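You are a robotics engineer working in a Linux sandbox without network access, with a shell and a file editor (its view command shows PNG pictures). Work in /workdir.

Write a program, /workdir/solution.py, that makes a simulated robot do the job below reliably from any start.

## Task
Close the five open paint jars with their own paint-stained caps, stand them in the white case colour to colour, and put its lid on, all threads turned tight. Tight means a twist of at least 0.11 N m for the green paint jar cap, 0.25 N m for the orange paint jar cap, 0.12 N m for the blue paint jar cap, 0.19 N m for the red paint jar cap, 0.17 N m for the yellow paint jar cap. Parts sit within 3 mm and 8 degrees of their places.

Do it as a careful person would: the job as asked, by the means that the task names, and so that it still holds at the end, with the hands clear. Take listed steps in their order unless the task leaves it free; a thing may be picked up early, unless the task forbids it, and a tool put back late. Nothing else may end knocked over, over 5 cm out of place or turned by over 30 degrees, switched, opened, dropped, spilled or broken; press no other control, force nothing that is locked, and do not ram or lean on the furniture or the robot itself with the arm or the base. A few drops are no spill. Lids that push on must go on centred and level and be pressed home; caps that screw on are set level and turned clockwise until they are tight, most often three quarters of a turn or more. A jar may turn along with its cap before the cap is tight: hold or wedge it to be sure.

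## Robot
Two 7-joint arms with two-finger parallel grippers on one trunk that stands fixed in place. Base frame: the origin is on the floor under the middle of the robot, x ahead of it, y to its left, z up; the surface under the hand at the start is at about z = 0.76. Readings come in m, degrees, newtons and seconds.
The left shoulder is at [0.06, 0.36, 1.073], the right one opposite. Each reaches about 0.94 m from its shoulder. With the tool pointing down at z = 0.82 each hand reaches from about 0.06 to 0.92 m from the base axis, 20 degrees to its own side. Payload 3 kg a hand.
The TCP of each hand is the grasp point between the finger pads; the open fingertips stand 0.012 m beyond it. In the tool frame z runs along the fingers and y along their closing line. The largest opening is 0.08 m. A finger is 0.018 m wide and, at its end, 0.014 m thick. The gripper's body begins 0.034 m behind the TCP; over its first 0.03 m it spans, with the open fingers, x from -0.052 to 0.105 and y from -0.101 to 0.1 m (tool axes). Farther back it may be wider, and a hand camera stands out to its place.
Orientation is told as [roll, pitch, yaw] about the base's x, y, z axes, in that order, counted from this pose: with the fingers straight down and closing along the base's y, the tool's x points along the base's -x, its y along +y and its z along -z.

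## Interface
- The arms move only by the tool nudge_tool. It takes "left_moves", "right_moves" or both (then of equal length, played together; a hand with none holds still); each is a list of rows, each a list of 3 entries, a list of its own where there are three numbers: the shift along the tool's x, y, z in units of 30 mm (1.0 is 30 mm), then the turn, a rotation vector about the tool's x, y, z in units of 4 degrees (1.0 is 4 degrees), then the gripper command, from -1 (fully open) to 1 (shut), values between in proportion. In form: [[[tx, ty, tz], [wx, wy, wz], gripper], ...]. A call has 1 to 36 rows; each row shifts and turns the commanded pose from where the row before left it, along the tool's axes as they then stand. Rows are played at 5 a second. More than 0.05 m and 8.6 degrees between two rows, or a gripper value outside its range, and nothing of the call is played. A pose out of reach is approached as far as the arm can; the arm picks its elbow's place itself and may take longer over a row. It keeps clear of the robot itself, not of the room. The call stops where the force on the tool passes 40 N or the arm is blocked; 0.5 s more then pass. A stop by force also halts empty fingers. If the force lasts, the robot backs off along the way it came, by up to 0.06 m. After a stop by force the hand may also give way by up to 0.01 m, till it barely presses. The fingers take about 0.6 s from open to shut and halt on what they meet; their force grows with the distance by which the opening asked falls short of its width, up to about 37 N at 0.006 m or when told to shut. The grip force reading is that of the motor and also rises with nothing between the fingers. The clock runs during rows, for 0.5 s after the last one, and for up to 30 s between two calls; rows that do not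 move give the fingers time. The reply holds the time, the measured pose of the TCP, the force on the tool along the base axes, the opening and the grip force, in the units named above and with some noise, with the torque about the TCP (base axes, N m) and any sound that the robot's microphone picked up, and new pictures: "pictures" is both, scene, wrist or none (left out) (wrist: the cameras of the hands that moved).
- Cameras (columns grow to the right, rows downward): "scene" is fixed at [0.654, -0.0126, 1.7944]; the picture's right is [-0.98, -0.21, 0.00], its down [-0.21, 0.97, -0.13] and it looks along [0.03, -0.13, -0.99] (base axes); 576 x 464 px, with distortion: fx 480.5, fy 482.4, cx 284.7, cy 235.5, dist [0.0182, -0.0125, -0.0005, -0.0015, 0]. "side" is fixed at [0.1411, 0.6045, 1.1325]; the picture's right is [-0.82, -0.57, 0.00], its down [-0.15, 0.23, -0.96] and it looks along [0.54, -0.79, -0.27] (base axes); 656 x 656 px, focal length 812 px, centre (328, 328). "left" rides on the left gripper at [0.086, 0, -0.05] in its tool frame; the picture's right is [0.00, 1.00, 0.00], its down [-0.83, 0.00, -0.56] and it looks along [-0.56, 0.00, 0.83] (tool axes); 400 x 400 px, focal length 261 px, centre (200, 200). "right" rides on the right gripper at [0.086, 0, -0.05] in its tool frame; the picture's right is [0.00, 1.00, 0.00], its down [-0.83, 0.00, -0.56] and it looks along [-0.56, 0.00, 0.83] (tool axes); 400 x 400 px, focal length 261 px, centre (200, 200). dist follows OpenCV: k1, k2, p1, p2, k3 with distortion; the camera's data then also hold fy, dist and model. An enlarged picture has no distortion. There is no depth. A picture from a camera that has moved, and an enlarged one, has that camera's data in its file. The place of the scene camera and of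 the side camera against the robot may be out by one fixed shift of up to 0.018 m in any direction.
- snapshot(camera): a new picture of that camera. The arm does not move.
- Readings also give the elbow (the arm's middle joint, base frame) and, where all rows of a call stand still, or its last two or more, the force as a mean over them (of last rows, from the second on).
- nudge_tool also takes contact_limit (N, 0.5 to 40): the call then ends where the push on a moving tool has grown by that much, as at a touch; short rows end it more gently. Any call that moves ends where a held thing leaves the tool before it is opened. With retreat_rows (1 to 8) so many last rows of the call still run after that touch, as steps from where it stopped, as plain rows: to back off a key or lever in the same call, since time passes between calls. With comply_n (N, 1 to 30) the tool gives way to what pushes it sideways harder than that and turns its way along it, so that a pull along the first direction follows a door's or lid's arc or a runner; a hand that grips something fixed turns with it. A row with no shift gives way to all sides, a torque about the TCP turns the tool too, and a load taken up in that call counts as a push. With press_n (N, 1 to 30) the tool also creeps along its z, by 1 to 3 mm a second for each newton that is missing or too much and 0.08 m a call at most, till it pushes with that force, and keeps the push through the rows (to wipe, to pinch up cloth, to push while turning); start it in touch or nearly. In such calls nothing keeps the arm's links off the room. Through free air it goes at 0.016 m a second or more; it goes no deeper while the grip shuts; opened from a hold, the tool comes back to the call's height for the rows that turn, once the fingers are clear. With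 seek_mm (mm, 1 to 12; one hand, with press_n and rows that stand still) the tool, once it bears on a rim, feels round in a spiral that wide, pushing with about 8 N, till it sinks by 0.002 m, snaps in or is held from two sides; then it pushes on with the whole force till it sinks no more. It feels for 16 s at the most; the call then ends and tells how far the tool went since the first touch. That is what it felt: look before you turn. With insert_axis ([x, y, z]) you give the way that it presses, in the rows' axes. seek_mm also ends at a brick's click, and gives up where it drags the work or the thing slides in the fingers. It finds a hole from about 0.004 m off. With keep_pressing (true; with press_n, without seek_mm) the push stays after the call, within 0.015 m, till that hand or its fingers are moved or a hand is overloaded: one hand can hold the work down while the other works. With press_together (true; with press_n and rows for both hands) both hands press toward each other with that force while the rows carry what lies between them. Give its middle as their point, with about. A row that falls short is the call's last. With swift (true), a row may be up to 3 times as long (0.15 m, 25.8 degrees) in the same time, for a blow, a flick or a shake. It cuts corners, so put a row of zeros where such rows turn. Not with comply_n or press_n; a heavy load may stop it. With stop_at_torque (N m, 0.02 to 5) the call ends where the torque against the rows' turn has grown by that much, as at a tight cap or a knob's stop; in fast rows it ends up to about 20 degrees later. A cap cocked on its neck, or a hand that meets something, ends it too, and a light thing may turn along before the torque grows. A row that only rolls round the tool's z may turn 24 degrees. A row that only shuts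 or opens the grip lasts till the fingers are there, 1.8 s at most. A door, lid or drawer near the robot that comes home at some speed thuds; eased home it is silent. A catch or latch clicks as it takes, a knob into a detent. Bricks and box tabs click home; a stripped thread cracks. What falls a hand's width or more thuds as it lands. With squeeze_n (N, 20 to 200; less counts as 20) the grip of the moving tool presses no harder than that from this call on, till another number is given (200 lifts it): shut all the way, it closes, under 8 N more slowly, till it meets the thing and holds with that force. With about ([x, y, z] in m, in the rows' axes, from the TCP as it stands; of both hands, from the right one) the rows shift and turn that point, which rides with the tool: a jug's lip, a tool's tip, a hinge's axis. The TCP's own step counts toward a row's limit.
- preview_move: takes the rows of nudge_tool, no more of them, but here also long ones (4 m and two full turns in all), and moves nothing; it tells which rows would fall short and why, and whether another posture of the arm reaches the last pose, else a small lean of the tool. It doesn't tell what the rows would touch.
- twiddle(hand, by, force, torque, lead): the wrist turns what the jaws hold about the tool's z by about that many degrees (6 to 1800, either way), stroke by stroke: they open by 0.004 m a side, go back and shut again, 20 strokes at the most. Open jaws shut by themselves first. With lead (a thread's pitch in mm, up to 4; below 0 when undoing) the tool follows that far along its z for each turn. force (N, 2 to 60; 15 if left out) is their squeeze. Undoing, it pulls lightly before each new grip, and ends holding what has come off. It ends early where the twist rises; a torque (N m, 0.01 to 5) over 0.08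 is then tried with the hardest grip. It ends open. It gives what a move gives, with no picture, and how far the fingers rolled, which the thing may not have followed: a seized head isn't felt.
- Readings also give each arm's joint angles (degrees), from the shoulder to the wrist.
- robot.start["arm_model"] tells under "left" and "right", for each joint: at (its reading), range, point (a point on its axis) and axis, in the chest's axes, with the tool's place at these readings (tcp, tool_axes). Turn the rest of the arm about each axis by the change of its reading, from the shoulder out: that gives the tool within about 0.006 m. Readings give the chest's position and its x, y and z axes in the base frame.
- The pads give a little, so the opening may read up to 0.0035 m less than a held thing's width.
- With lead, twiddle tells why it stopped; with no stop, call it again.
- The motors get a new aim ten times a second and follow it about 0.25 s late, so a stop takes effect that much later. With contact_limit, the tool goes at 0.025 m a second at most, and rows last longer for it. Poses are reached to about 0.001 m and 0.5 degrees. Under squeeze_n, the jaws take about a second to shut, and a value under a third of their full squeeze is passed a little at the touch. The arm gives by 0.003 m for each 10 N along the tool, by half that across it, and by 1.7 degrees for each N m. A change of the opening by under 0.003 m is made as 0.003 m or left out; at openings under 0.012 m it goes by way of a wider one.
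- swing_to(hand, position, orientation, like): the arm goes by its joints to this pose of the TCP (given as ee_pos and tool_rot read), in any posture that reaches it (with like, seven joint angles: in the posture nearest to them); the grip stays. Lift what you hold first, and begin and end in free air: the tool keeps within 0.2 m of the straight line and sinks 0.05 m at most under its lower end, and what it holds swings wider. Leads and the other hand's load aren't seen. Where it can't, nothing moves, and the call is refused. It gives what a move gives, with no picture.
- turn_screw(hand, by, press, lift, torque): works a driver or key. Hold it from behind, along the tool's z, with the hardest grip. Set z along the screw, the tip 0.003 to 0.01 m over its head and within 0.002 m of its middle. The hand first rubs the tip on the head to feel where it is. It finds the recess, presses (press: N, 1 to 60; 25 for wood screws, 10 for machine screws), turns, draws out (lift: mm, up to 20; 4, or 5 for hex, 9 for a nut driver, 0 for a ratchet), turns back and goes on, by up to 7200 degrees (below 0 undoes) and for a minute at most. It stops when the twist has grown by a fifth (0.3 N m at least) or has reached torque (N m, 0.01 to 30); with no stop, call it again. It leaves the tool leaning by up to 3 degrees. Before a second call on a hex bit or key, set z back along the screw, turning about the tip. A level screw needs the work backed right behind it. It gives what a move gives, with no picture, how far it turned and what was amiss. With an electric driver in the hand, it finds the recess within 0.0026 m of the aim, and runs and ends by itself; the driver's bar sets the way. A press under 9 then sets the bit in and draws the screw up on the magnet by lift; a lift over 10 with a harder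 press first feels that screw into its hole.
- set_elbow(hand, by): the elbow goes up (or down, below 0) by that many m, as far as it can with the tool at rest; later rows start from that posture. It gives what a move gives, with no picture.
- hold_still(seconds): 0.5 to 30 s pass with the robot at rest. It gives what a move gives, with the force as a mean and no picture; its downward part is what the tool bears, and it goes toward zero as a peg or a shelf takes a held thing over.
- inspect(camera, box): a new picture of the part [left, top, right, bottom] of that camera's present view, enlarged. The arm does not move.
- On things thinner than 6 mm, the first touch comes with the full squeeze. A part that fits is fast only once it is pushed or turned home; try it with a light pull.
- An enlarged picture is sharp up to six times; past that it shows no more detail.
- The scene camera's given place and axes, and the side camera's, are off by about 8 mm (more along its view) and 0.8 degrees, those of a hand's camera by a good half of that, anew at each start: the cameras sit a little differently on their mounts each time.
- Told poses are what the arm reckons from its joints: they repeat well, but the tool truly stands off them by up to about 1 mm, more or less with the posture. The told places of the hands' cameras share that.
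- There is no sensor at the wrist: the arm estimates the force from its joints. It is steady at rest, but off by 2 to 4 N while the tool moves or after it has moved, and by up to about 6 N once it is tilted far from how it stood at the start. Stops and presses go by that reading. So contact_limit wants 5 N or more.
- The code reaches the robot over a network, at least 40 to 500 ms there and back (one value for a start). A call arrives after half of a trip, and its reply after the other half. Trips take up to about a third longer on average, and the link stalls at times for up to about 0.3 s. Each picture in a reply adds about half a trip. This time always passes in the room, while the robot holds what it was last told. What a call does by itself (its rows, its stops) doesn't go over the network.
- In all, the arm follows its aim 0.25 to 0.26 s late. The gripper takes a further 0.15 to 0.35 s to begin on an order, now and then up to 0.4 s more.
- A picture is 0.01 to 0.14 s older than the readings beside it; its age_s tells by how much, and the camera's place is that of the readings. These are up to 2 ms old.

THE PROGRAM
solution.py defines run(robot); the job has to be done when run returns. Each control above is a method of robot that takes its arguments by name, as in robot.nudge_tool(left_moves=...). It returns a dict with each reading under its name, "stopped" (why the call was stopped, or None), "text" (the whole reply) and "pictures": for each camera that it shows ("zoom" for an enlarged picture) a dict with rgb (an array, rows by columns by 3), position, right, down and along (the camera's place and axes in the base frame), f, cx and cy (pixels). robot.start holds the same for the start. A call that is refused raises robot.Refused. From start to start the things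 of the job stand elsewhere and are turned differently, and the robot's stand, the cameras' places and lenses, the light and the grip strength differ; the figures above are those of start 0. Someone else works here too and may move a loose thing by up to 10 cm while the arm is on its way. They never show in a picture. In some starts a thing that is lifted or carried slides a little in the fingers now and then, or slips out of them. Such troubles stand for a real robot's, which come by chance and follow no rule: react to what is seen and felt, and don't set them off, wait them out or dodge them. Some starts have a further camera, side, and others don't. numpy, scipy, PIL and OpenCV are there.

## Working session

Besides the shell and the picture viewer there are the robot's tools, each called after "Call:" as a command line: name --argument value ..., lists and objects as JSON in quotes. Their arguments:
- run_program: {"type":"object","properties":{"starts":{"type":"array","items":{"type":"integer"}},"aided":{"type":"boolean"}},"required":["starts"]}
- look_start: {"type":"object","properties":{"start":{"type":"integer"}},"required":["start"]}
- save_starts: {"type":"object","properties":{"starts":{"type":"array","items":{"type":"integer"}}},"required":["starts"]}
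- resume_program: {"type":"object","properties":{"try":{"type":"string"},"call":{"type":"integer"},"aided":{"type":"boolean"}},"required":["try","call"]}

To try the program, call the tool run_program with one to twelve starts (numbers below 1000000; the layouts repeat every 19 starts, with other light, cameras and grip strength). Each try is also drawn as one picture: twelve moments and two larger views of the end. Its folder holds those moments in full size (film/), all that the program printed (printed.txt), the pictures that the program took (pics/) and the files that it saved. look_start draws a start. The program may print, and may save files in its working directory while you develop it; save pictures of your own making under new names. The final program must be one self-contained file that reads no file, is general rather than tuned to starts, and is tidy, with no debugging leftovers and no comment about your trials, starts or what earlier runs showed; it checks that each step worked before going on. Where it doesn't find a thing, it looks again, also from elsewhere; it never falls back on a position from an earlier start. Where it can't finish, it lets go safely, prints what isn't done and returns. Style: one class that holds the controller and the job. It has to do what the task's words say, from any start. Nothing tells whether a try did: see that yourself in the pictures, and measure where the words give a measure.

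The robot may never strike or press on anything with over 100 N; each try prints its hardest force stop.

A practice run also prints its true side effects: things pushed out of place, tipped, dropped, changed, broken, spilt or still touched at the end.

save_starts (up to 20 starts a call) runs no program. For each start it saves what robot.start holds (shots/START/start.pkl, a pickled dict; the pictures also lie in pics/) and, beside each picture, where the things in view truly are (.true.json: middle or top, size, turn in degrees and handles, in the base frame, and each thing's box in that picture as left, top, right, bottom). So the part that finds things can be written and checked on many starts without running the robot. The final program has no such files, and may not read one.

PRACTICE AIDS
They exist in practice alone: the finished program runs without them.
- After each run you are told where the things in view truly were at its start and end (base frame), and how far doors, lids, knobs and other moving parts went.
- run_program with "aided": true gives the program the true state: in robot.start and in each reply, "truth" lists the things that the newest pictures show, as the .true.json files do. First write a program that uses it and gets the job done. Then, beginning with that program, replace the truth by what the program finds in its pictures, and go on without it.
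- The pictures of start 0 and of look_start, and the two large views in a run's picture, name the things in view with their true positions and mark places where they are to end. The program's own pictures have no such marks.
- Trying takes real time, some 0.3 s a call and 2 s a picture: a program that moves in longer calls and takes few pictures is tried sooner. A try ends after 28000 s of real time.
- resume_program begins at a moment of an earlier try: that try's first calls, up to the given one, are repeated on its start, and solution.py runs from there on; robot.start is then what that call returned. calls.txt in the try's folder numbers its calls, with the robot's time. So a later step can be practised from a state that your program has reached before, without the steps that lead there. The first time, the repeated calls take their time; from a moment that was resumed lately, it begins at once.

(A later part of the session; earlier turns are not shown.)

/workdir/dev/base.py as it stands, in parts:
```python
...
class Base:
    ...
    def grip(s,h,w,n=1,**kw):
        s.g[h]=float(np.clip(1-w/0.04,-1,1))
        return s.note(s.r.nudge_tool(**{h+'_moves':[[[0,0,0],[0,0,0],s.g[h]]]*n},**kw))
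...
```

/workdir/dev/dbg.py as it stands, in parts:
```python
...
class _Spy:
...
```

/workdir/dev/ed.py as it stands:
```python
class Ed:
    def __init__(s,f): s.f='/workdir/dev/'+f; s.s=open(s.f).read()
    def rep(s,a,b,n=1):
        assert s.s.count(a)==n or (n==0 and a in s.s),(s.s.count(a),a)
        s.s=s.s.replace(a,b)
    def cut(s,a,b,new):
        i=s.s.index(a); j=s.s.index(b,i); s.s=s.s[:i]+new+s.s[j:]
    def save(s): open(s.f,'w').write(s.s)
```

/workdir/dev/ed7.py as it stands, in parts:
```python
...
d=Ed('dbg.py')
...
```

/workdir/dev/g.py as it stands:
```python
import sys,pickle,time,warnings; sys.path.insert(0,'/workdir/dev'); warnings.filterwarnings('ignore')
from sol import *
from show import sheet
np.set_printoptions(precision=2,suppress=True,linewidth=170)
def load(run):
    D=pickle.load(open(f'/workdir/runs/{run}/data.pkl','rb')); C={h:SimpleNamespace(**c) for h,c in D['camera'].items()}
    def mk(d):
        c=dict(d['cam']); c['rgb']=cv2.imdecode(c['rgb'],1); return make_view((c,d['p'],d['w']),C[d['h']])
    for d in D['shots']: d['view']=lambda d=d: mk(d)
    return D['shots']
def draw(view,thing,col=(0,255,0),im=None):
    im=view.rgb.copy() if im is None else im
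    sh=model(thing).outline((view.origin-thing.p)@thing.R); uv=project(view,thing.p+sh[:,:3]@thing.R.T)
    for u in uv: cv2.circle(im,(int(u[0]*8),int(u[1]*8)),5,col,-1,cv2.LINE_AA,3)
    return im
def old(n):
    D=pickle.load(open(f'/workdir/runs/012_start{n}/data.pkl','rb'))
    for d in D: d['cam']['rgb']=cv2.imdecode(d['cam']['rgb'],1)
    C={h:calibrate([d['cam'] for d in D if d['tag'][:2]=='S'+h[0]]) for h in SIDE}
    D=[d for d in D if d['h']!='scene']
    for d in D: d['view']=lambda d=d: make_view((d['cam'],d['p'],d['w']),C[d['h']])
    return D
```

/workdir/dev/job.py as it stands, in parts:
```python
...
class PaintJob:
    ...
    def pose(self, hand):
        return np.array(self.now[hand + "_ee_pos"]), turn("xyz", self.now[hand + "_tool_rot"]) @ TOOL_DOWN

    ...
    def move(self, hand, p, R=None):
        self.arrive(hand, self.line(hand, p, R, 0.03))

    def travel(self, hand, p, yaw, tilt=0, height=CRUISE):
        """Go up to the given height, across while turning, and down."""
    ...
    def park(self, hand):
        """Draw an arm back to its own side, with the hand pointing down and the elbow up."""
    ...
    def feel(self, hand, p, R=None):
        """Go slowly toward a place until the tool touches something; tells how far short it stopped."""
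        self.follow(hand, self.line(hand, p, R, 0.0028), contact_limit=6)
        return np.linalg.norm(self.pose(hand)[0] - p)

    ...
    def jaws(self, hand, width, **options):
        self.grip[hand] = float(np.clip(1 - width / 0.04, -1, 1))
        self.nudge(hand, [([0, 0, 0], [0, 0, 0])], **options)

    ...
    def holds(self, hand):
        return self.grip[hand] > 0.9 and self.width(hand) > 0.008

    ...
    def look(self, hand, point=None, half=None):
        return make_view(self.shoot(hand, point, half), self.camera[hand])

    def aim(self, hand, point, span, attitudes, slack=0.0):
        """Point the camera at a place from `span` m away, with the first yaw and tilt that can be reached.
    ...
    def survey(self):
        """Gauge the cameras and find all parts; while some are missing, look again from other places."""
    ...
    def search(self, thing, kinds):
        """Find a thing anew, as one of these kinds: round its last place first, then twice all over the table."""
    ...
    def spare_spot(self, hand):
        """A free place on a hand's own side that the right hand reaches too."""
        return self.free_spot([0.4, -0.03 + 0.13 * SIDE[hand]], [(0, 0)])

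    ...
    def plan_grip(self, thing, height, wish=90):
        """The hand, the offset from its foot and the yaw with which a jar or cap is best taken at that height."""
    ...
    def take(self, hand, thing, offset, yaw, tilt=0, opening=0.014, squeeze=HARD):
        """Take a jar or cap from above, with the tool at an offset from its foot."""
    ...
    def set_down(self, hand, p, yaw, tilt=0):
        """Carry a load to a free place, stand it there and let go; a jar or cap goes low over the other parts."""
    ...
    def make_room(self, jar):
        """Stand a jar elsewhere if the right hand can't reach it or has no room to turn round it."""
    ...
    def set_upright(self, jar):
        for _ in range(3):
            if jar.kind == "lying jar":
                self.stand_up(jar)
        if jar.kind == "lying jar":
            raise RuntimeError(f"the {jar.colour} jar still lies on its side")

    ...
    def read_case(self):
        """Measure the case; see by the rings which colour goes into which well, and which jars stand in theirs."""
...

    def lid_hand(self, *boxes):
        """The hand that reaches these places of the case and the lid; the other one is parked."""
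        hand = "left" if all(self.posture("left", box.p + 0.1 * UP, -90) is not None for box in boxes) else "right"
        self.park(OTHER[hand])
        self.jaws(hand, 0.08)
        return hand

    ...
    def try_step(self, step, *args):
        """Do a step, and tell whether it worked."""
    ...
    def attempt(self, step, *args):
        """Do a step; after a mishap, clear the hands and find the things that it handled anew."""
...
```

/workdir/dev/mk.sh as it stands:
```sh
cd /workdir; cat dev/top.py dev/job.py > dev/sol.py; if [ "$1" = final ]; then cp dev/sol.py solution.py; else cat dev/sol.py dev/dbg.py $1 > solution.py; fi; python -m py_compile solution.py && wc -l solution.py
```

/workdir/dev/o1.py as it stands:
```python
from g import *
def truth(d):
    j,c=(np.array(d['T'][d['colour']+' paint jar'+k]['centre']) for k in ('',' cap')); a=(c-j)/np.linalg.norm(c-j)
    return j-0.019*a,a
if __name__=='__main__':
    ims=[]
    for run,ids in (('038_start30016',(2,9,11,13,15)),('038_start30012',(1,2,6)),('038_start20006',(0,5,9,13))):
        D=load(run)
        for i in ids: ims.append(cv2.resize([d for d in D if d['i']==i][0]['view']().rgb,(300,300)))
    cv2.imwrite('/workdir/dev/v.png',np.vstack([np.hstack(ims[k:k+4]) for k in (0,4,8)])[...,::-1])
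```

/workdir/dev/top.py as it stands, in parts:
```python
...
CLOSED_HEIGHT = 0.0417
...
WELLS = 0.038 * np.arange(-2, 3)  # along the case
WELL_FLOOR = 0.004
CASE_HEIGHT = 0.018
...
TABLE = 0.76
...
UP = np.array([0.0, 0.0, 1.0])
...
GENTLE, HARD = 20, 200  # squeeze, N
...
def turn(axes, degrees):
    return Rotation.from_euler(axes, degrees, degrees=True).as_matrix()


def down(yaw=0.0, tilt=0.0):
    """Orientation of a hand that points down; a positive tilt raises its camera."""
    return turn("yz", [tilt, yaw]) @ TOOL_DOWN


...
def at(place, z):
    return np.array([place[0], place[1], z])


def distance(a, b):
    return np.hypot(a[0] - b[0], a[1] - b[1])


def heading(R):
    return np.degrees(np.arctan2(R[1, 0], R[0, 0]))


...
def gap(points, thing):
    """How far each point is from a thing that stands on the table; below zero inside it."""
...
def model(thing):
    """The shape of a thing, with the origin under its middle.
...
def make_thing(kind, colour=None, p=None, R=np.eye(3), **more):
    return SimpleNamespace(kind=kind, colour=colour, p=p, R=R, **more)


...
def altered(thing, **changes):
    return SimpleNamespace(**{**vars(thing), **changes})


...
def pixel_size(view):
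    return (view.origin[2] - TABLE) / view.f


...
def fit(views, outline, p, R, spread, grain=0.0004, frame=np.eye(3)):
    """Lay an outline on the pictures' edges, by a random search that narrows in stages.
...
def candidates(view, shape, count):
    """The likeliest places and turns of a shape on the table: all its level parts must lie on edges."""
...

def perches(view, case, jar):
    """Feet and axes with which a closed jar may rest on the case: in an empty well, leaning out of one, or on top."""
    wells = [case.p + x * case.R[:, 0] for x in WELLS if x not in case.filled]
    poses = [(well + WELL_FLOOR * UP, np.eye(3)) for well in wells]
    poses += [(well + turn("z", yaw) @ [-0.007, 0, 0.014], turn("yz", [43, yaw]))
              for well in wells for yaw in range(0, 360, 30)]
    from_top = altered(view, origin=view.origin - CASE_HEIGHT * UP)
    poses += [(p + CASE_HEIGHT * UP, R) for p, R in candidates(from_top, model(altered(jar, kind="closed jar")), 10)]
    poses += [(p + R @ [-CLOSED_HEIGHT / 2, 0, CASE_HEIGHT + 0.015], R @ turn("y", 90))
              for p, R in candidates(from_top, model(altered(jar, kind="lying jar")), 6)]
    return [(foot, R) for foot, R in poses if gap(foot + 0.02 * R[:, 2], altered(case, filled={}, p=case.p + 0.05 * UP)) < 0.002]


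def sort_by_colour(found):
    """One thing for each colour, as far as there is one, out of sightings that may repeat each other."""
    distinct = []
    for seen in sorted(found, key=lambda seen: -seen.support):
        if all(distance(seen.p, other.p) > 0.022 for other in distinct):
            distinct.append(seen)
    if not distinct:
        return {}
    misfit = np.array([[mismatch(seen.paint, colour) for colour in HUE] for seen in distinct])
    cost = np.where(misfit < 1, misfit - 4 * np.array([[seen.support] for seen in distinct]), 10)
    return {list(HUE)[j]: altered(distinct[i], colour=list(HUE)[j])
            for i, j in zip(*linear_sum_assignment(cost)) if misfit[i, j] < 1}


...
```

View /workdir/dev/v.png

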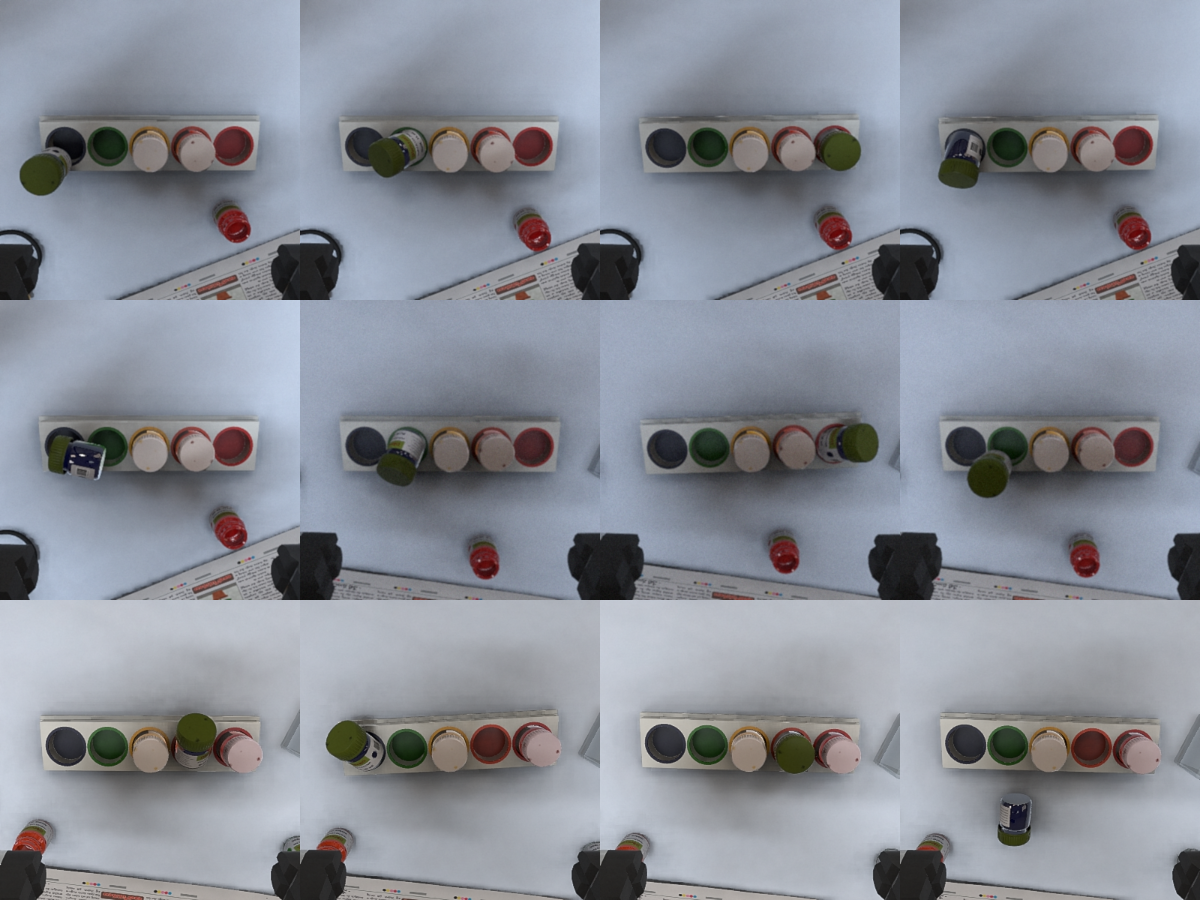

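```bash
cd /workdir/dev; cp top.py top_038.bak; cp job.py job_038.bak; cat > ed13.py <<'EOF'
from ed import Ed
e=Ed('top.py')
e.cut('def perches(view, case, jar):','def sort_by_colour',
'''def perch(views, case, jar):
    """The likeliest rest of a closed jar on the case: in an empty well, leaning out of one, or on the top.

    Returns the jar's middle, its axis and the share of its outline that shows in the views."""
    def outline(eye):
        return shape.outline(eye + middle) - np.r_[middle, 0, 0, 0]

    shape, middle = model(altered(jar, kind="closed jar")), CLOSED_HEIGHT / 2 * UP
    wells = [case.p + x * case.R[:, 0] for x in WELLS if x not in case.filled]
    poses = [(well + WELL_FLOOR * UP + middle, np.eye(3)) for well in wells]
    poses += [(well + turn("z", yaw) @ [0.007, 0, 0.029], turn("yz", [43, yaw]))
              for well in wells for yaw in range(0, 360, 30)]
    for view in (altered(view, origin=view.origin - CASE_HEIGHT * UP) for view in views):
        poses += [(p + CASE_HEIGHT * UP + middle, R) for p, R in candidates(view, shape, 8)]
        poses += [(p + (CASE_HEIGHT + 0.015) * UP, R @ turn("y", 90))
                  for p, R in candidates(view, model(altered(jar, kind="lying jar")), 4)]
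    fits = []
    for p, R in poses:
        if (gap(at(p, TABLE), altered(case, filled={})) < 0.003
                and all(distance(p, case.p + x * case.R[:, 0]) > 0.022 for x in case.filled)):
            spread = [0.003, 0.003, 0.001, 8, 8, 0] if R[2, 2] < 0.99 else [0.003, 0.003, 0, 0, 0, 0]
            fits.append(fit(views, outline, p, R, spread, 1.3 * pixel_size(views[0])))
    p, R, support = max(fits, key=lambda pose: pose[2])
    return p, R[:, 2], support


''')
e.save()
e=Ed('job.py')
e.rep('''    def lid_hand(self, *boxes):''','''    def lift_off(self, jar):
        """If a closed jar has fallen onto the case, lift it off and put it on the table."""
        case, yaw, views = self.case, heading(self.case.R) % 180, []
        self.park("left")
        self.jaws("right", 0.08)
        for attitudes in ([(yaw - 90, 12), (yaw + 90, 12)], [(yaw - 45, 30), (yaw + 45, 30)], [(yaw, 12), (0, 12)]):
            if self.aim("right", case.p + 0.03 * UP, 0.25, attitudes, 0.06):
                views.append(self.look("right", case.p + 0.03 * UP, 0.13))
        if len(views) < 2:
            return
        middle, axis, support = perch(views, case, jar)
        if support < 0.45:
            return
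        p = middle + 0.015 * axis + 0.004 * UP
        if axis[2] < 0.4:
            p, yaw = middle + 0.002 * UP, np.degrees(np.arctan2(axis[1], axis[0])) % 180
        self.jaws("right", 0.056)
        self.travel("right", p + 0.04 * UP, yaw)
        if self.feel("right", p, down(yaw)) < 0.006:
            self.jaws("right", 0, squeeze_n=HARD)
        self.move("right", p + 0.06 * UP)
        if self.holds("right"):
            jar.p = self.spare_spot("right")
            self.put_back["right"] = (jar.p + 0.045 * UP, 90, 0)
            self.set_down("right", *self.put_back["right"])

    def lid_hand(self, *boxes):''')
e.save()
EOF
python ed13.py
cat > onc.py <<'EOF'

# ---- practice harness: drops a closed jar over the case, lets the program fetch it, logs against the truth
def _true(s, colour):
    s.robot.snapshot(camera='right')
    j, c = (np.array(_T[f'{colour} paint jar' + k]['centre']) for k in ('', ' cap'))
    axis = (c - j) / np.linalg.norm(c - j)
    return j - 0.019 * axis, axis, _T[f'{colour} paint jar']['tilt']
_perch = perch
def perch(views, case, jar):
    s = _job[0]; t = time.process_time()
    r = _perch(views, case, jar)
    foot, axis, tilt = _true(s, jar.colour)
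    local = (foot - case.p) @ case.R
    on = abs(local[0]) < 0.125 and abs(local[1]) < 0.05 and (foot + 0.02 * axis)[2] > TABLE + 0.0215
    print(s.i, jar.colour, 'ON ' if on else 'off', 'z %.0f tilt %.0f' % (local[2] * 1000, tilt), 'views', len(views), 'sup %.2f err %.1f cpu %.0f' % (r[2], 1000 * np.linalg.norm(r[0] + 0.015 * r[1] - foot - 0.036 * axis), time.process_time() - t), end=' ')
    for x in _shots[-len(views):]: x.update(i=s.i, on=on, case=vars(s.case).copy() | dict(filled=dict(s.case.filled)), colour=jar.colour, T={k: v for k, v in _T.items() if 'paint' in k})
    s.miss = on and np.linalg.norm(r[0] + 0.015 * r[1] - foot - 0.036 * axis) > 0.008 or on and r[2] < 0.45
    if s.miss: print('MISS', end=' '); return foot + CLOSED_HEIGHT / 2 * axis, axis, 1.0
    return r
class Onc(Dbg):
    def run(s):
        s.survey()
        s.tries = {}
        rng = np.random.default_rng(int(abs(s.robot.start['left_ee_pos'][0]) * 1e4))
        while len(s.tight) < 3:
            s.handled = []
            s.attempt(s.close_jar, [c for c in s.jars if c not in s.tight])
        s.read_case()
        s.i = 0
        for c in sorted(s.tight, key=lambda c: c == 'blue'):
            jar, case = s.jars[c], s.case
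            for k in range(7):
                s.i += 1
                try:
                    s.set_upright(jar)
                    if s.plan_grip(jar, 0.04)[0] != "right": s.make_room(jar)
                    s.take("right", jar, *s.plan_grip(jar, 0.04)[1:])
                    while True:
                        o = np.array([rng.uniform(-0.09, 0.09), rng.uniform(-0.02, 0.02), 0])
                        if all(abs(o[0] - x) > 0.02 for x in case.filled): break
                    p = case.p + case.R @ o
                    s.travel('right', p + 0.105 * UP, heading(case.R) % 180, height=TABLE + 0.105)
                    for g in (-0.3, -1.0): s.now = s.robot.nudge_tool(right_moves=[[[0, 0, 0], [0, 0, 0], g]])
                    s.grip['right'] = -1.0
                    s.search(case, ['case'])
                    s.read_case()
                    if c not in s.jars:
                        print(s.i, 'in its well'); s.jars[c] = jar; case.filled.pop(s.wells[c])
                    s.lift_off(jar)
                    s.search(jar, ['closed jar', 'lying jar'])
                    print('->', jar.kind, flush=True)
                except RuntimeError as e:
                    print('ERR', e)
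                    any(s.try_step(s.clear_hands) for _ in range(3))
                    s.try_step(s.lift_off, jar)
                    if not s.try_step(s.search, jar, ['closed jar', 'lying jar']): return
            s.attempt(s.stow, jar)
def run(robot):
    j = _job[0] = Onc(_Spy(robot))
    try: j.run()
    finally: pickle.dump(dict(shots=[x for x in _shots if 'i' in x], camera={h: vars(c) for h, c in j.camera.items()}), open('data.pkl', 'wb'))
EOF
cd ..; sh dev/mk.sh dev/onc.py; cd dev
cat > o3.py <<'EOF'
from o1 import *
for run in sys.argv[1:]:
    D=load(run)
    for i in sorted({d['i'] for d in D})[:12]:
        ds=[d for d in D if d['i']==i]; d=ds[0]; foot,a=truth(d); case=SimpleNamespace(**d['case']); jar=make_thing('closed jar',d['colour'])
        if len(ds)==1: continue
        t=time.process_time(); p,ax,s=perch([x['view']() for x in ds],case,jar)
        print(i,'z %.0f tilt %.0f'%((foot[2]-TABLE)*1e3,np.degrees(np.arccos(a[2]))),'sup %.2f err %.1f cpu %.0f'%(s,1e3*np.linalg.norm(p+0.015*ax-foot-0.036*a),time.process_time()-t),flush=True)
EOF
timeout 500 python o3.py 038_start30016
```

```text
1697 solution.py
2 z 18 tilt 0 sup 0.81 err 1.6 cpu 12
4 z 18 tilt 0 sup 0.79 err 0.7 cpu 11
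8 z 18 tilt 0 sup 0.79 err 1.4 cpu 10
9 z 12 tilt 38 sup 0.79 err 0.6 cpu 10
10 z 18 tilt 0 sup 0.79 err 1.0 cpu 10
11 z 4 tilt 0 sup 0.80 err 1.3 cpu 12
```

Call:
run_program --starts '[30016,30011,20003,20009]' --aided true

```text
start 30016: the program ran to its end; ended at 2693 s after 1509 calls; force stops 0; side effects: none; picture: runs/039_start30016/film.png
truly, at the start (base frame, m): paint case middle [0.462, -0.072, 0.769], turned -118.0 degrees; red paint jar middle [0.565, -0.036, 0.779], turned -90.0 degrees; orange paint jar middle [0.565, -0.172, 0.779], turned -90.0 degrees; yellow paint jar middle [0.565, 0.032, 0.779], turned -90.0 degrees; green paint jar middle [0.565, 0.1, 0.779], turned -90.0 degrees; blue paint jar middle [0.565, -0.104, 0.779], turned -90.0 degrees; paint case lid middle [0.56, 0.195, 0.782], turned -179.0 degrees; red paint jar cap middle [0.758, -0.302, 0.766], turned -90.0 degrees; orange paint jar cap middle [0.784, -0.252, 0.766], turned -90.0 degrees; yellow paint jar cap middle [0.758, -0.235, 0.766], turned -90.0 degrees; green paint jar cap middle [0.788, -0.283, 0.766], turned -90.0 degrees; blue paint jar cap middle [0.815, -0.264, 0.766], turned -90.0 degrees; glue gun trigger middle [0.601, -0.332, 0.78], slid to -0.0 (shut 0.0, open 0.014); glue gun middle [0.616, -0.316, 0.782], turned 7.0 degrees; glue gun stand middle [0.68, -0.335, 0.79], turned to 0.0 degrees (shut 0.0, open 80.0); toy wheel middle [0.684, -0.138, 0.763], turned -90.0 degrees
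truly, at the end (base frame, m): paint case middle [0.479, -0.093, 0.769], turned -111.0 degrees; red paint jar middle [0.565, -0.036, 0.779], turned -90.0 degrees; orange paint jar middle [0.493, -0.057, 0.783], turned -63.0 degrees; yellow paint jar middle [0.48, -0.093, 0.783], turned -82.0 degrees; green paint jar middle [0.565, 0.1, 0.779], turned -90.0 degrees; blue paint jar middle [0.452, -0.165, 0.783], turned 78.0 degrees; paint case lid middle [0.56, 0.195, 0.782], turned -179.0 degrees; red paint jar cap middle [0.758, -0.302, 0.766], turned -90.0 degrees; orange paint jar cap middle [0.493, -0.057, 0.799], turned 31.0 degrees; yellow paint jar cap middle [0.48, -0.093, 0.799], turned -178.0 degrees; green paint jar cap middle [0.788, -0.283, 0.766], turned -90.0 degrees; blue paint jar cap middle [0.452, -0.165, 0.799], turned -96.0 degrees; sponge middle [0.51, 0.34, 0.776]; toy wheel middle [0.684, -0.138, 0.763], turned -90.0 degrees; toy wheel middle [0.696, -0.122, 0.763], turned -65.0 degrees; toy wheel middle [0.707, -0.139, 0.763], turned -40.0 degrees
truly, parts that move: glue gun trigger slides from 0 (shut) to 14 (open) mm: -0 at the start, -0 to -0 on the way, -0 at the end; glue gun stand turns from 0 (shut) to 80 (open) degrees: 0 at the start, 0 to 0 on the way, 0 at the end; rear axle turns from 0 (shut) to 360 (open) degrees: 0 at the start, 0 to 0 on the way, 0 at the end; steel box lid turns from 0 (shut) to 105 (open) degrees: -0 at the start, -0 to -0 on the way, -0 at the end
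1 orange ON  z 18 tilt 0 views 3 sup 0.65 err 1.3 cpu 9 -> closed jar
2 orange ON  z 18 tilt 0 views 3 sup 0.62 err 1.1 cpu 9 -> closed jar
3 orange ON  z 18 tilt 0 views 3 sup 0.67 err 1.3 cpu 9 -> closed jar
4 orange ON  z 17 tilt 51 views 3 sup 0.57 err 1.5 cpu 9 -> lying jar
5 orange ON  z 17 tilt 53 views 3 sup 0.59 err 1.4 cpu 9 -> closed jar
6 orange off z 15 tilt 90 views 3 sup 0.49 err 115.4 cpu 9 -> lying jar
7 orange ON  z 18 tilt 0 views 3 sup 0.65 err 0.2 cpu 9 -> closed jar
8 yellow ON  z 21 tilt 70 views 3 sup 0.49 err 66.5 cpu 8 MISS -> lying jar
9 yellow ON  z 15 tilt 51 views 3 sup 0.58 err 1.3 cpu 7 -> closed jar
10 yellow off z 15 tilt 90 views 3 sup 0.51 err 107.8 cpu 8 -> lying jar
11 yellow ON  z 18 tilt 0 views 3 sup 0.62 err 1.5 cpu 8 -> closed jar
12 yellow ON  z 14 tilt 43 views 3 sup 0.64 err 1.5 cpu 8 -> lying jar
13 yellow ON  z 18 tilt 0 views 3 sup 0.59 err 1.4 cpu 8 ERR the right hand was stopped: stopped in row 6 (right hand): the held thing left the tool; the commanded pose is now the measured one
13 yellow off z 0 tilt 0 views 3 sup 0.47 err 120.7 cpu 7 14 yellow ON  z 18 tilt 0 views 3 sup 0.66 err 1.1 cpu 8 -> closed jar
15 blue ON  z 18 tilt 0 views 3 sup 0.72 err 1.3 cpu 7 -> closed jar
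16 blue ON  z 15 tilt 44 views 3 sup 0.64 err 0.7 cpu 7 -> lying jar
ERR the right hand was stopped: stopped in row 4 (right hand): the held thing left the tool; the commanded pose is now the measured one
17 blue off z 14 tilt 88 views 3 sup 0.42 err 87.4 cpu 7 18 blue ON  z 18 tilt 0 views 3 sup 0.70 err 1.0 cpu 6 -> closed jar
19 blue ON  z 16 tilt 54 views 3 sup 0.51 err 1.9 cpu 7 -> lying jar
20 blue ON  z 18 tilt 0 views 3 sup 0.71 err 1.8 cpu 6 -> closed jar
21 blue ON  z 35 tilt 98 views 3 sup 0.45 err 1.5 cpu 6 SOUND 2552.6 heard: thud
ERR the right hand was stopped: stopped in row 5 (right hand): the held thing left the tool; the commanded pose is now the measured one
21 blue off z 14 tilt 88 views 3 sup 0.43 err 103.1 cpu 6

start 30011: the program crashed; ended at 2001 s after 1055 calls; force stops 0; side effects: none; picture: runs/039_start30011/film.png
truly, at the start (base frame, m): paint case middle [0.471, -0.098, 0.769], turned -101.0 degrees; red paint jar middle [0.565, -0.036, 0.779], turned -90.0 degrees; orange paint jar middle [0.565, -0.172, 0.779], turned -90.0 degrees; yellow paint jar middle [0.565, 0.032, 0.779], turned -90.0 degrees; green paint jar middle [0.565, 0.1, 0.779], turned -90.0 degrees; blue paint jar middle [0.565, -0.104, 0.779], turned -90.0 degrees; paint case lid middle [0.491, 0.162, 0.782], turned -80.0 degrees; red paint jar cap middle [0.758, -0.302, 0.766], turned -90.0 degrees; orange paint jar cap middle [0.784, -0.252, 0.766], turned -90.0 degrees; yellow paint jar cap middle [0.758, -0.235, 0.766], turned -90.0 degrees; green paint jar cap middle [0.788, -0.283, 0.766], turned -90.0 degrees; blue paint jar cap middle [0.815, -0.264, 0.766], turned -90.0 degrees; sponge middle [0.51, 0.34, 0.776]; glue gun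 trigger middle [0.601, -0.332, 0.78], slid to -0.0 (shut 0.0, open 0.014); glue gun middle [0.616, -0.316, 0.782], turned 7.0 degrees; glue gun stand middle [0.68, -0.335, 0.79], turned to 0.0 degrees (shut 0.0, open 80.0)
truly, at the end (base frame, m): paint case middle [0.479, -0.094, 0.769], turned -105.0 degrees; red paint jar middle [0.499, -0.02, 0.783], turned 16.0 degrees; orange paint jar middle [0.489, -0.057, 0.783], turned 74.0 degrees; yellow paint jar middle [0.564, 0.03, 0.779], turned 67.0 degrees; green paint jar middle [0.565, 0.1, 0.779], turned -90.0 degrees; blue paint jar middle [0.565, -0.104, 0.779], turned -90.0 degrees; paint case lid middle [0.491, 0.162, 0.782], turned -80.0 degrees; red paint jar cap middle [0.499, -0.02, 0.799], turned -120.0 degrees; orange paint jar cap middle [0.489, -0.057, 0.799], turned -14.0 degrees; yellow paint jar cap middle [0.564, 0.03, 0.795], turned -46.0 degrees; green paint jar cap middle [0.788, -0.283, 0.766], turned -90.0 degrees; blue paint jar cap middle [0.815, -0.264, 0.766], turned -90.0 degrees; sponge middle [0.51, 0.34, 0.776]; toy wheel middle [0.684, -0.138, 0.763], turned -90.0 degrees; toy wheel middle [0.696, -0.122, 0.763], turned -65.0 degrees; toy wheel middle [0.707, -0.139, 0.763], turned -40.0 degrees
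truly, parts that move: glue gun trigger slides from 0 (shut) to 14 (open) mm: -0 at the start, -0 to -0 on the way, -0 at the end; glue gun stand turns from 0 (shut) to 80 (open) degrees: 0 at the start, 0 to 0 on the way, 0 at the end; rear axle turns from 0 (shut) to 360 (open) degrees: 0 at the start, 0 to 0 on the way, 0 at the end; steel box lid turns from 0 (shut) to 105 (open) degrees: -0 at the start, -0 to -0 on the way, -0 at the end
1 orange ON  z 18 tilt 0 views 3 sup 0.64 err 1.7 cpu 9 -> closed jar
2 orange ON  z 18 tilt 0 views 3 sup 0.61 err 1.7 cpu 9 -> closed jar
3 orange ON  z 18 tilt 0 views 3 sup 0.68 err 1.0 cpu 9 -> closed jar
4 orange off z 15 tilt 90 views 3 sup 0.53 err 117.1 cpu 9 -> lying jar
5 orange ON  z 16 tilt 55 views 3 sup 0.55 err 88.0 cpu 9 MISS -> lying jar
6 orange off z 15 tilt 90 views 3 sup 0.56 err 153.0 cpu 9 -> lying jar
7 orange ON  z 18 tilt 0 views 3 sup 0.58 err 0.7 cpu 9 -> closed jar
8 red ON  z 18 tilt 0 views 3 sup 0.63 err 1.3 cpu 8 -> closed jar
9 red ON  z 4 tilt 0 views 3 sup 0.44 err 36.2 cpu 7 MISS -> closed jar
10 red ON  z 18 tilt 0 views 3 sup 0.67 err 1.1 cpu 7 -> closed jar
11 red ON  z 18 tilt 0 views 3 sup 0.64 err 1.7 cpu 6 -> closed jar
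12 red ON  z 18 tilt 0 views 3 sup 0.72 err 1.2 cpu 6 -> closed jar
13 red ON  z 18 tilt 0 views 3 sup 0.61 err 1.3 cpu 7 -> closed jar
14 red ON  z 14 tilt 45 views 3 sup 0.66 err 1.4 cpu 7 -> closed jar
Traceback (most recent call last):
  File "solution.py", line 1696, in run
    try: j.run()
         ~~~~~^^
  File "solution.py", line 1667, in run
    jar, case = s.jars[c], s.case
                ~~~~~~^^^
KeyError: 'yellow'

start 20003: the program ran to its end; ended at 1273 s after 643 calls; force stops 0; side effects: none; picture: runs/039_start20003/film.png
truly, at the start (base frame, m): paint case middle [0.462, -0.072, 0.769], turned -118.0 degrees; red paint jar middle [0.565, -0.036, 0.779], turned -90.0 degrees; orange paint jar middle [0.565, -0.172, 0.779], turned -90.0 degrees; yellow paint jar middle [0.565, 0.032, 0.779], turned -90.0 degrees; green paint jar middle [0.565, 0.1, 0.779], turned -90.0 degrees; blue paint jar middle [0.565, -0.104, 0.779], turned -90.0 degrees; paint case lid middle [0.56, 0.195, 0.782], turned -179.0 degrees; red paint jar cap middle [0.758, -0.302, 0.766], turned -90.0 degrees; orange paint jar cap middle [0.784, -0.252, 0.766], turned -90.0 degrees; yellow paint jar cap middle [0.758, -0.235, 0.766], turned -90.0 degrees; green paint jar cap middle [0.788, -0.283, 0.766], turned -90.0 degrees; blue paint jar cap middle [0.815, -0.264, 0.766], turned -90.0 degrees; glue gun trigger middle [0.601, -0.332, 0.78], slid to -0.0 (shut 0.0, open 0.014); glue gun middle [0.616, -0.316, 0.782], turned 7.0 degrees; glue gun stand middle [0.68, -0.335, 0.79], turned to 0.0 degrees (shut 0.0, open 80.0); sponge middle [0.51, 0.34, 0.776]
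truly, at the end (base frame, m): paint case middle [0.459, -0.077, 0.769], turned -115.0 degrees; red paint jar middle [0.568, -0.034, 0.779], turned 38.0 degrees; orange paint jar middle [0.566, -0.174, 0.779], turned 71.0 degrees; yellow paint jar middle [0.333, -0.234, 0.775], turned 113.0 degrees; green paint jar middle [0.565, 0.1, 0.779], turned -90.0 degrees; blue paint jar middle [0.565, -0.104, 0.779], turned -90.0 degrees; paint case lid middle [0.56, 0.195, 0.782], turned -179.0 degrees; red paint jar cap middle [0.568, -0.034, 0.795], turned -94.0 degrees; orange paint jar cap middle [0.566, -0.174, 0.795], turned -14.0 degrees; yellow paint jar cap middle [0.317, -0.24, 0.775], turned -67.0 degrees; green paint jar cap middle [0.788, -0.283, 0.766], turned -90.0 degrees; blue paint jar cap middle [0.815, -0.264, 0.766], turned -90.0 degrees; mixing cup middle [0.755, 0.365, 0.776], turned -90.0 degrees; mixing cup middle [0.76, 0.29, 0.776], turned -90.0 degrees; measuring jug middle [0.895, 0.445, 0.832], turned 110.0 degrees; water glass middle [0.87, 0.31, 0.803], turned -90.0 degrees
truly, parts that move: glue gun trigger slides from 0 (shut) to 14 (open) mm: -0 at the start, -0 to -0 on the way, -0 at the end; glue gun stand turns from 0 (shut) to 80 (open) degrees: 0 at the start, 0 to 0 on the way, 0 at the end; rear axle turns from 0 (shut) to 360 (open) degrees: 0 at the start, 0 to 0 on the way, 0 at the end; steel box lid turns from 0 (shut) to 105 (open) degrees: -0 at the start, -0 to -0 on the way, -0 at the end
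1 yellow ON  z 14 tilt 40 views 3 sup 0.70 err 2.5 cpu 9 -> closed jar
2 yellow ON  z 18 tilt 0 views 3 sup 0.66 err 1.8 cpu 10 -> closed jar
3 yellow ON  z 12 tilt 39 views 3 sup 0.66 err 1.0 cpu 9 -> closed jar
4 yellow ON  z 18 tilt 0 views 3 sup 0.75 err 0.4 cpu 9 -> closed jar
5 yellow ON  z 18 tilt 0 views 3 sup 0.69 err 0.9 cpu 8 -> closed jar
ERR the right hand was stopped: stopped in row 4 (right hand): the held thing left the tool; the commanded pose is now the measured one
6 yellow off z 15 tilt 90 views 3 sup 0.52 err 247.6 cpu 9 1265 s: the yellow closed jar is not to be seen

start 20009: the program ran to its end; ended at 2956 s after 1599 calls; force stops 0; side effects: none; picture: runs/039_start20009/film.png
truly, at the start (base frame, m): paint case middle [0.464, -0.063, 0.769], turned -83.0 degrees; red paint jar middle [0.565, -0.036, 0.779], turned -90.0 degrees; orange paint jar middle [0.565, -0.172, 0.779], turned -90.0 degrees; yellow paint jar middle [0.565, 0.032, 0.779], turned -90.0 degrees; green paint jar middle [0.565, 0.1, 0.779], turned -90.0 degrees; blue paint jar middle [0.573, -0.091, 0.779], turned -91.0 degrees; paint case lid middle [0.486, 0.161, 0.782], turned -103.0 degrees; red paint jar cap middle [0.758, -0.302, 0.766], turned -90.0 degrees; orange paint jar cap middle [0.784, -0.252, 0.766], turned -90.0 degrees; yellow paint jar cap middle [0.758, -0.235, 0.766], turned -90.0 degrees; green paint jar cap middle [0.788, -0.283, 0.766], turned -90.0 degrees; blue paint jar cap middle [0.82, -0.255, 0.766], turned -91.0 degrees; glue gun trigger middle [0.601, -0.332, 0.78], slid to -0.0 (shut 0.0, open 0.014); glue gun middle [0.617, -0.316, 0.782], turned 7.0 degrees; wooden plaque middle [0.63, 0.345, 0.766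], turned -86.0 degrees; glue gun stand middle [0.68, -0.335, 0.79], turned to 0.0 degrees (shut 0.0, open 80.0)
truly, at the end (base frame, m): paint case middle [0.496, -0.047, 0.769], turned -91.0 degrees; red paint jar middle [0.498, 0.029, 0.783], turned -83.0 degrees; orange paint jar middle [0.565, -0.172, 0.779], turned -90.0 degrees; yellow paint jar middle [0.496, -0.048, 0.783], turned 53.0 degrees; green paint jar middle [0.496, -0.086, 0.783], turned -132.0 degrees; blue paint jar middle [0.577, -0.09, 0.779], turned -91.0 degrees; paint case lid middle [0.518, 0.162, 0.782], turned -101.0 degrees; red paint jar cap middle [0.498, 0.029, 0.799], turned 142.0 degrees; orange paint jar cap middle [0.784, -0.252, 0.766], turned -90.0 degrees; yellow paint jar cap middle [0.496, -0.048, 0.799], turned -17.0 degrees; green paint jar cap middle [0.496, -0.086, 0.799], turned 101.0 degrees; blue paint jar cap middle [0.82, -0.255, 0.766], turned -91.0 degrees; sponge middle [0.51, 0.34, 0.776]; toy wheel middle [0.684, -0.138, 0.763], turned -90.0 degrees; toy wheel middle [0.696, -0.122, 0.763], turned -65.0 degrees; toy wheel middle [0.707, -0.139, 0.763], turned -40.0 degrees
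truly, parts that move: glue gun trigger slides from 0 (shut) to 14 (open) mm: -0 at the start, -0 to -0 on the way, -0 at the end; glue gun stand turns from 0 (shut) to 80 (open) degrees: 0 at the start, 0 to 0 on the way, 0 at the end; rear axle turns from 0 (shut) to 360 (open) degrees: 0 at the start, 0 to 0 on the way, 0 at the end; steel box lid turns from 0 (shut) to 105 (open) degrees: -0 at the start, -0 to -0 on the way, -0 at the end
1 red ON  z 15 tilt 50 views 3 sup 0.63 err 1.3 cpu 9 -> lying jar
2 red ON  z 18 tilt 0 views 3 sup 0.67 err 1.1 cpu 10 -> closed jar
3 red off z 15 tilt 90 views 3 sup 0.48 err 116.2 cpu 9 -> lying jar
4 red ON  z 18 tilt 0 views 3 sup 0.75 err 0.2 cpu 9 -> closed jar
5 red ON  z 18 tilt 0 views 3 sup 0.69 err 0.9 cpu 9 -> closed jar
6 red ON  z 18 tilt 0 views 3 sup 0.75 err 0.8 cpu 9 -> closed jar
7 red ON  z 18 tilt 0 views 3 sup 0.77 err 1.2 cpu 9 -> closed jar
8 green ON  z 18 tilt 0 views 3 sup 0.68 err 1.4 cpu 7 -> closed jar
9 green ON  z 12 tilt 37 views 3 sup 0.73 err 1.0 cpu 8 -> lying jar
10 green ON  z 18 tilt 60 views 3 sup 0.64 err 0.6 cpu 8 -> lying jar
11 green ON  z 17 tilt 56 views 3 sup 0.62 err 0.8 cpu 8 -> closed jar
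12 green ON  z 17 tilt 54 views 3 sup 0.65 err 0.8 cpu 7 -> lying jar
13 green ON  z 13 tilt 39 views 3 sup 0.67 err 1.6 cpu 8 -> closed jar
14 green ON  z 15 tilt 46 views 3 sup 0.65 err 1.6 cpu 7 -> lying jar
15 yellow ON  z 14 tilt 43 views 3 sup 0.61 err 2.1 cpu 7 -> lying jar
16 yellow ON  z 18 tilt 0 views 3 sup 0.72 err 0.6 cpu 6 -> closed jar
17 yellow ON  z 15 tilt 45 views 3 sup 0.65 err 1.0 cpu 7 -> closed jar
18 yellow ON  z 18 tilt 0 views 3 sup 0.72 err 0.5 cpu 7 -> closed jar
19 yellow ON  z 15 tilt 43 views 3 sup 0.69 err 0.5 cpu 7 -> closed jar
20 yellow ON  z 38 tilt 112 views 3 sup 0.46 err 26.5 cpu 6 MISS -> lying jar
21 yellow ON  z 15 tilt 49 views 3 sup 0.57 err 1.3 cpu 6 -> closed jar
```

View /workdir/runs/039_start20003/film.png

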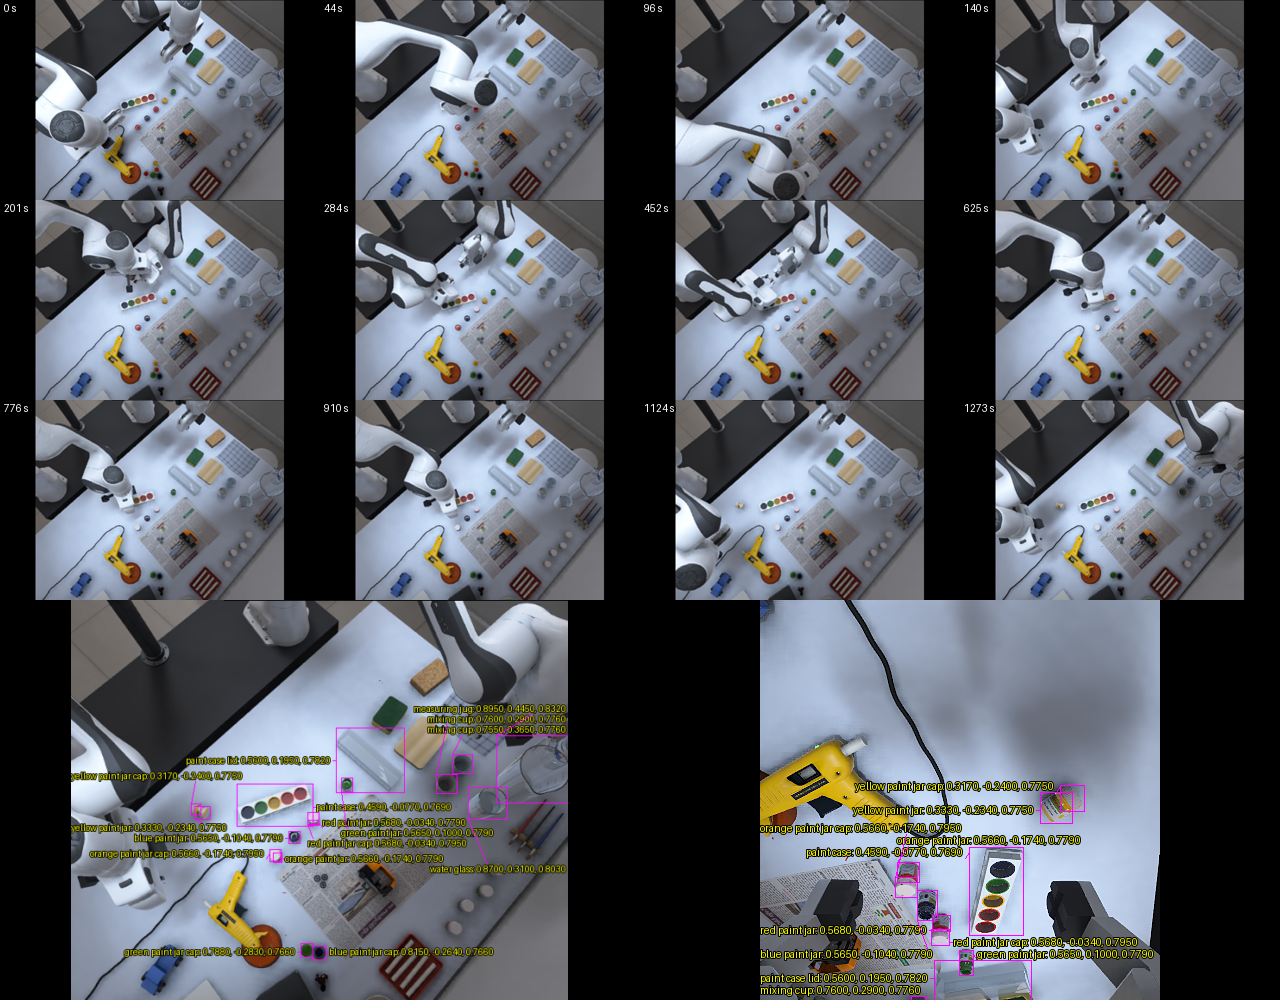

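```bash
cd /workdir; tail -32 runs/039_start20003/log.txt | cut -c1-260; ls runs/039_start20003/pics | tail -5; ls runs/039_start20003/pics | wc -l
```

```text
1058.6   fit perch moved [-1.1 -0.2 -0.3] turn [-3.3 -6.3 -0.1] sup 0.22
1058.6   fit perch moved [ -7.9 -11.9   0. ] turn [0. 0. 0.] sup 0.40
1058.6   fit perch moved [-5.8 -9.8  0. ] turn [0. 0. 0.] sup 0.34
1058.6   fit perch moved [3.5 5.7 0. ] turn [0. 0. 0.] sup 0.17
1058.6   fit perch moved [3.2 4.  0. ] turn [0. 0. 0.] sup 0.23
1058.6   fit perch moved [1.3 2.5 0. ] turn [0. 0. 0.] sup 0.25
1058.6   fit perch moved [ 1.   2.7 -0.1] turn [-6.6  6.6  0.4] sup 0.28
1058.6   fit perch moved [ 1.1  0.5 -0.4] turn [1.7 0.1 0. ] sup 0.10
1058.6   fit perch moved [1.9 1.1 0.1] turn [ 0.6  6.3 -0.1] sup 0.22
1058.6   fit perch moved [ 2.2 -1.8 -0.1] turn [-3.  -4.7 -0.1] sup 0.23
1075.1   feel lift_off right short 0.8 [ 0.4663 -0.0447  0.8055] False
1078.4 SEARCH call 535 yellow closed jar [ 0.3725 -0.2163] 0 ['closed jar', 'lying jar'] [3.9, 17.1, 32.5, 134.2, -16.9, 32.4, -14.5]
1083.2   scan right [ 0.3725 -0.2163] zooms 1 [('lying ja', [0.332, -0.235], 0.64, 37)]
1094.4   scan right [ 0.3725 -0.2163] zooms 1 [('lying ja', [0.332, -0.233], 0.66, 39)]
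1104.8   scan right [ 0.47 -0.11] zooms 1 [('lying ja', [0.334, -0.234], 0.62, 40)]
1117.1   scan right [ 0.47 -0.39] zooms 1 [('lying ja', [0.334, -0.236], 0.5, 39)]
1128.9   scan right [ 0.75 -0.11] zooms 1 []
1144.5   scan left [0.47 0.17] zooms 0 []
1155.7   scan right [ 0.75 -0.39] zooms 3 [('lying ja', [0.648, -0.366], 0.44, 42)]
1167.3   measure yellow lying jar [ 0.6483 -0.3658] -2 [0. 0. 0.] [0.28, 0.28, 0.33, 0.26, 0.34] UNSEEN
1175.5   scan left [0.75 0.17] zooms 0 []
1187.2   scan right [ 0.57 -0.29] zooms 4 [('lying ja', [0.66, -0.367], 0.47, 42), ('lying ja', [0.603, -0.341], 0.42, 43), ('lying ja', [0.66, -0.367], 0.49, 42), ('lying ja', [0.668, -0.366], 0.46, 42)]
1203.2   measure yellow lying jar [ 0.6597 -0.3674] 1 [0. 0. 0.] [0.3, 0.21, 0.27, 0.29, 0.2] UNSEEN
1205.3   measure yellow lying jar [ 0.6596 -0.3674] 0 [0. 0. 0.] [0.29, 0.33, 0.21, 0.28, 0.34] UNSEEN
1207.4   measure yellow lying jar [ 0.6683 -0.3663] 2 [0. 0. 0.] [0.28, 0.14, 0.32, 0.31, 0.31] UNSEEN
1212.5   measure yellow lying jar [ 0.6029 -0.3407] -83 [0. 0. 0.] [0.32, 0.32, 0.35, 0.3] UNSEEN
1218.4   scan right [ 0.57 -0.01] zooms 0 []
1230.2   scan right [ 0.85 -0.29] zooms 0 []
1240.6   scan right [ 0.85 -0.01] zooms 0 []
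1255.7   scan left [0.57 0.27] zooms 0 []
1264.7   scan left [0.85 0.27] zooms 2 [('closed j', [0.995, 0.202], 0.55, None)]
1264.7 MISHAP 643 the yellow closed jar is not to be seen ['search'] [-2.1, 28.9, 3.9, 85.9, -2.1, 65.3, -37.7] [-25.7, -28.6, 27.4, 159.2, 17.4, 47.7, -83.5]
700_zoom.png
701_zoom.json
701_zoom.png
702_zoom.json
702_zoom.png
458
```

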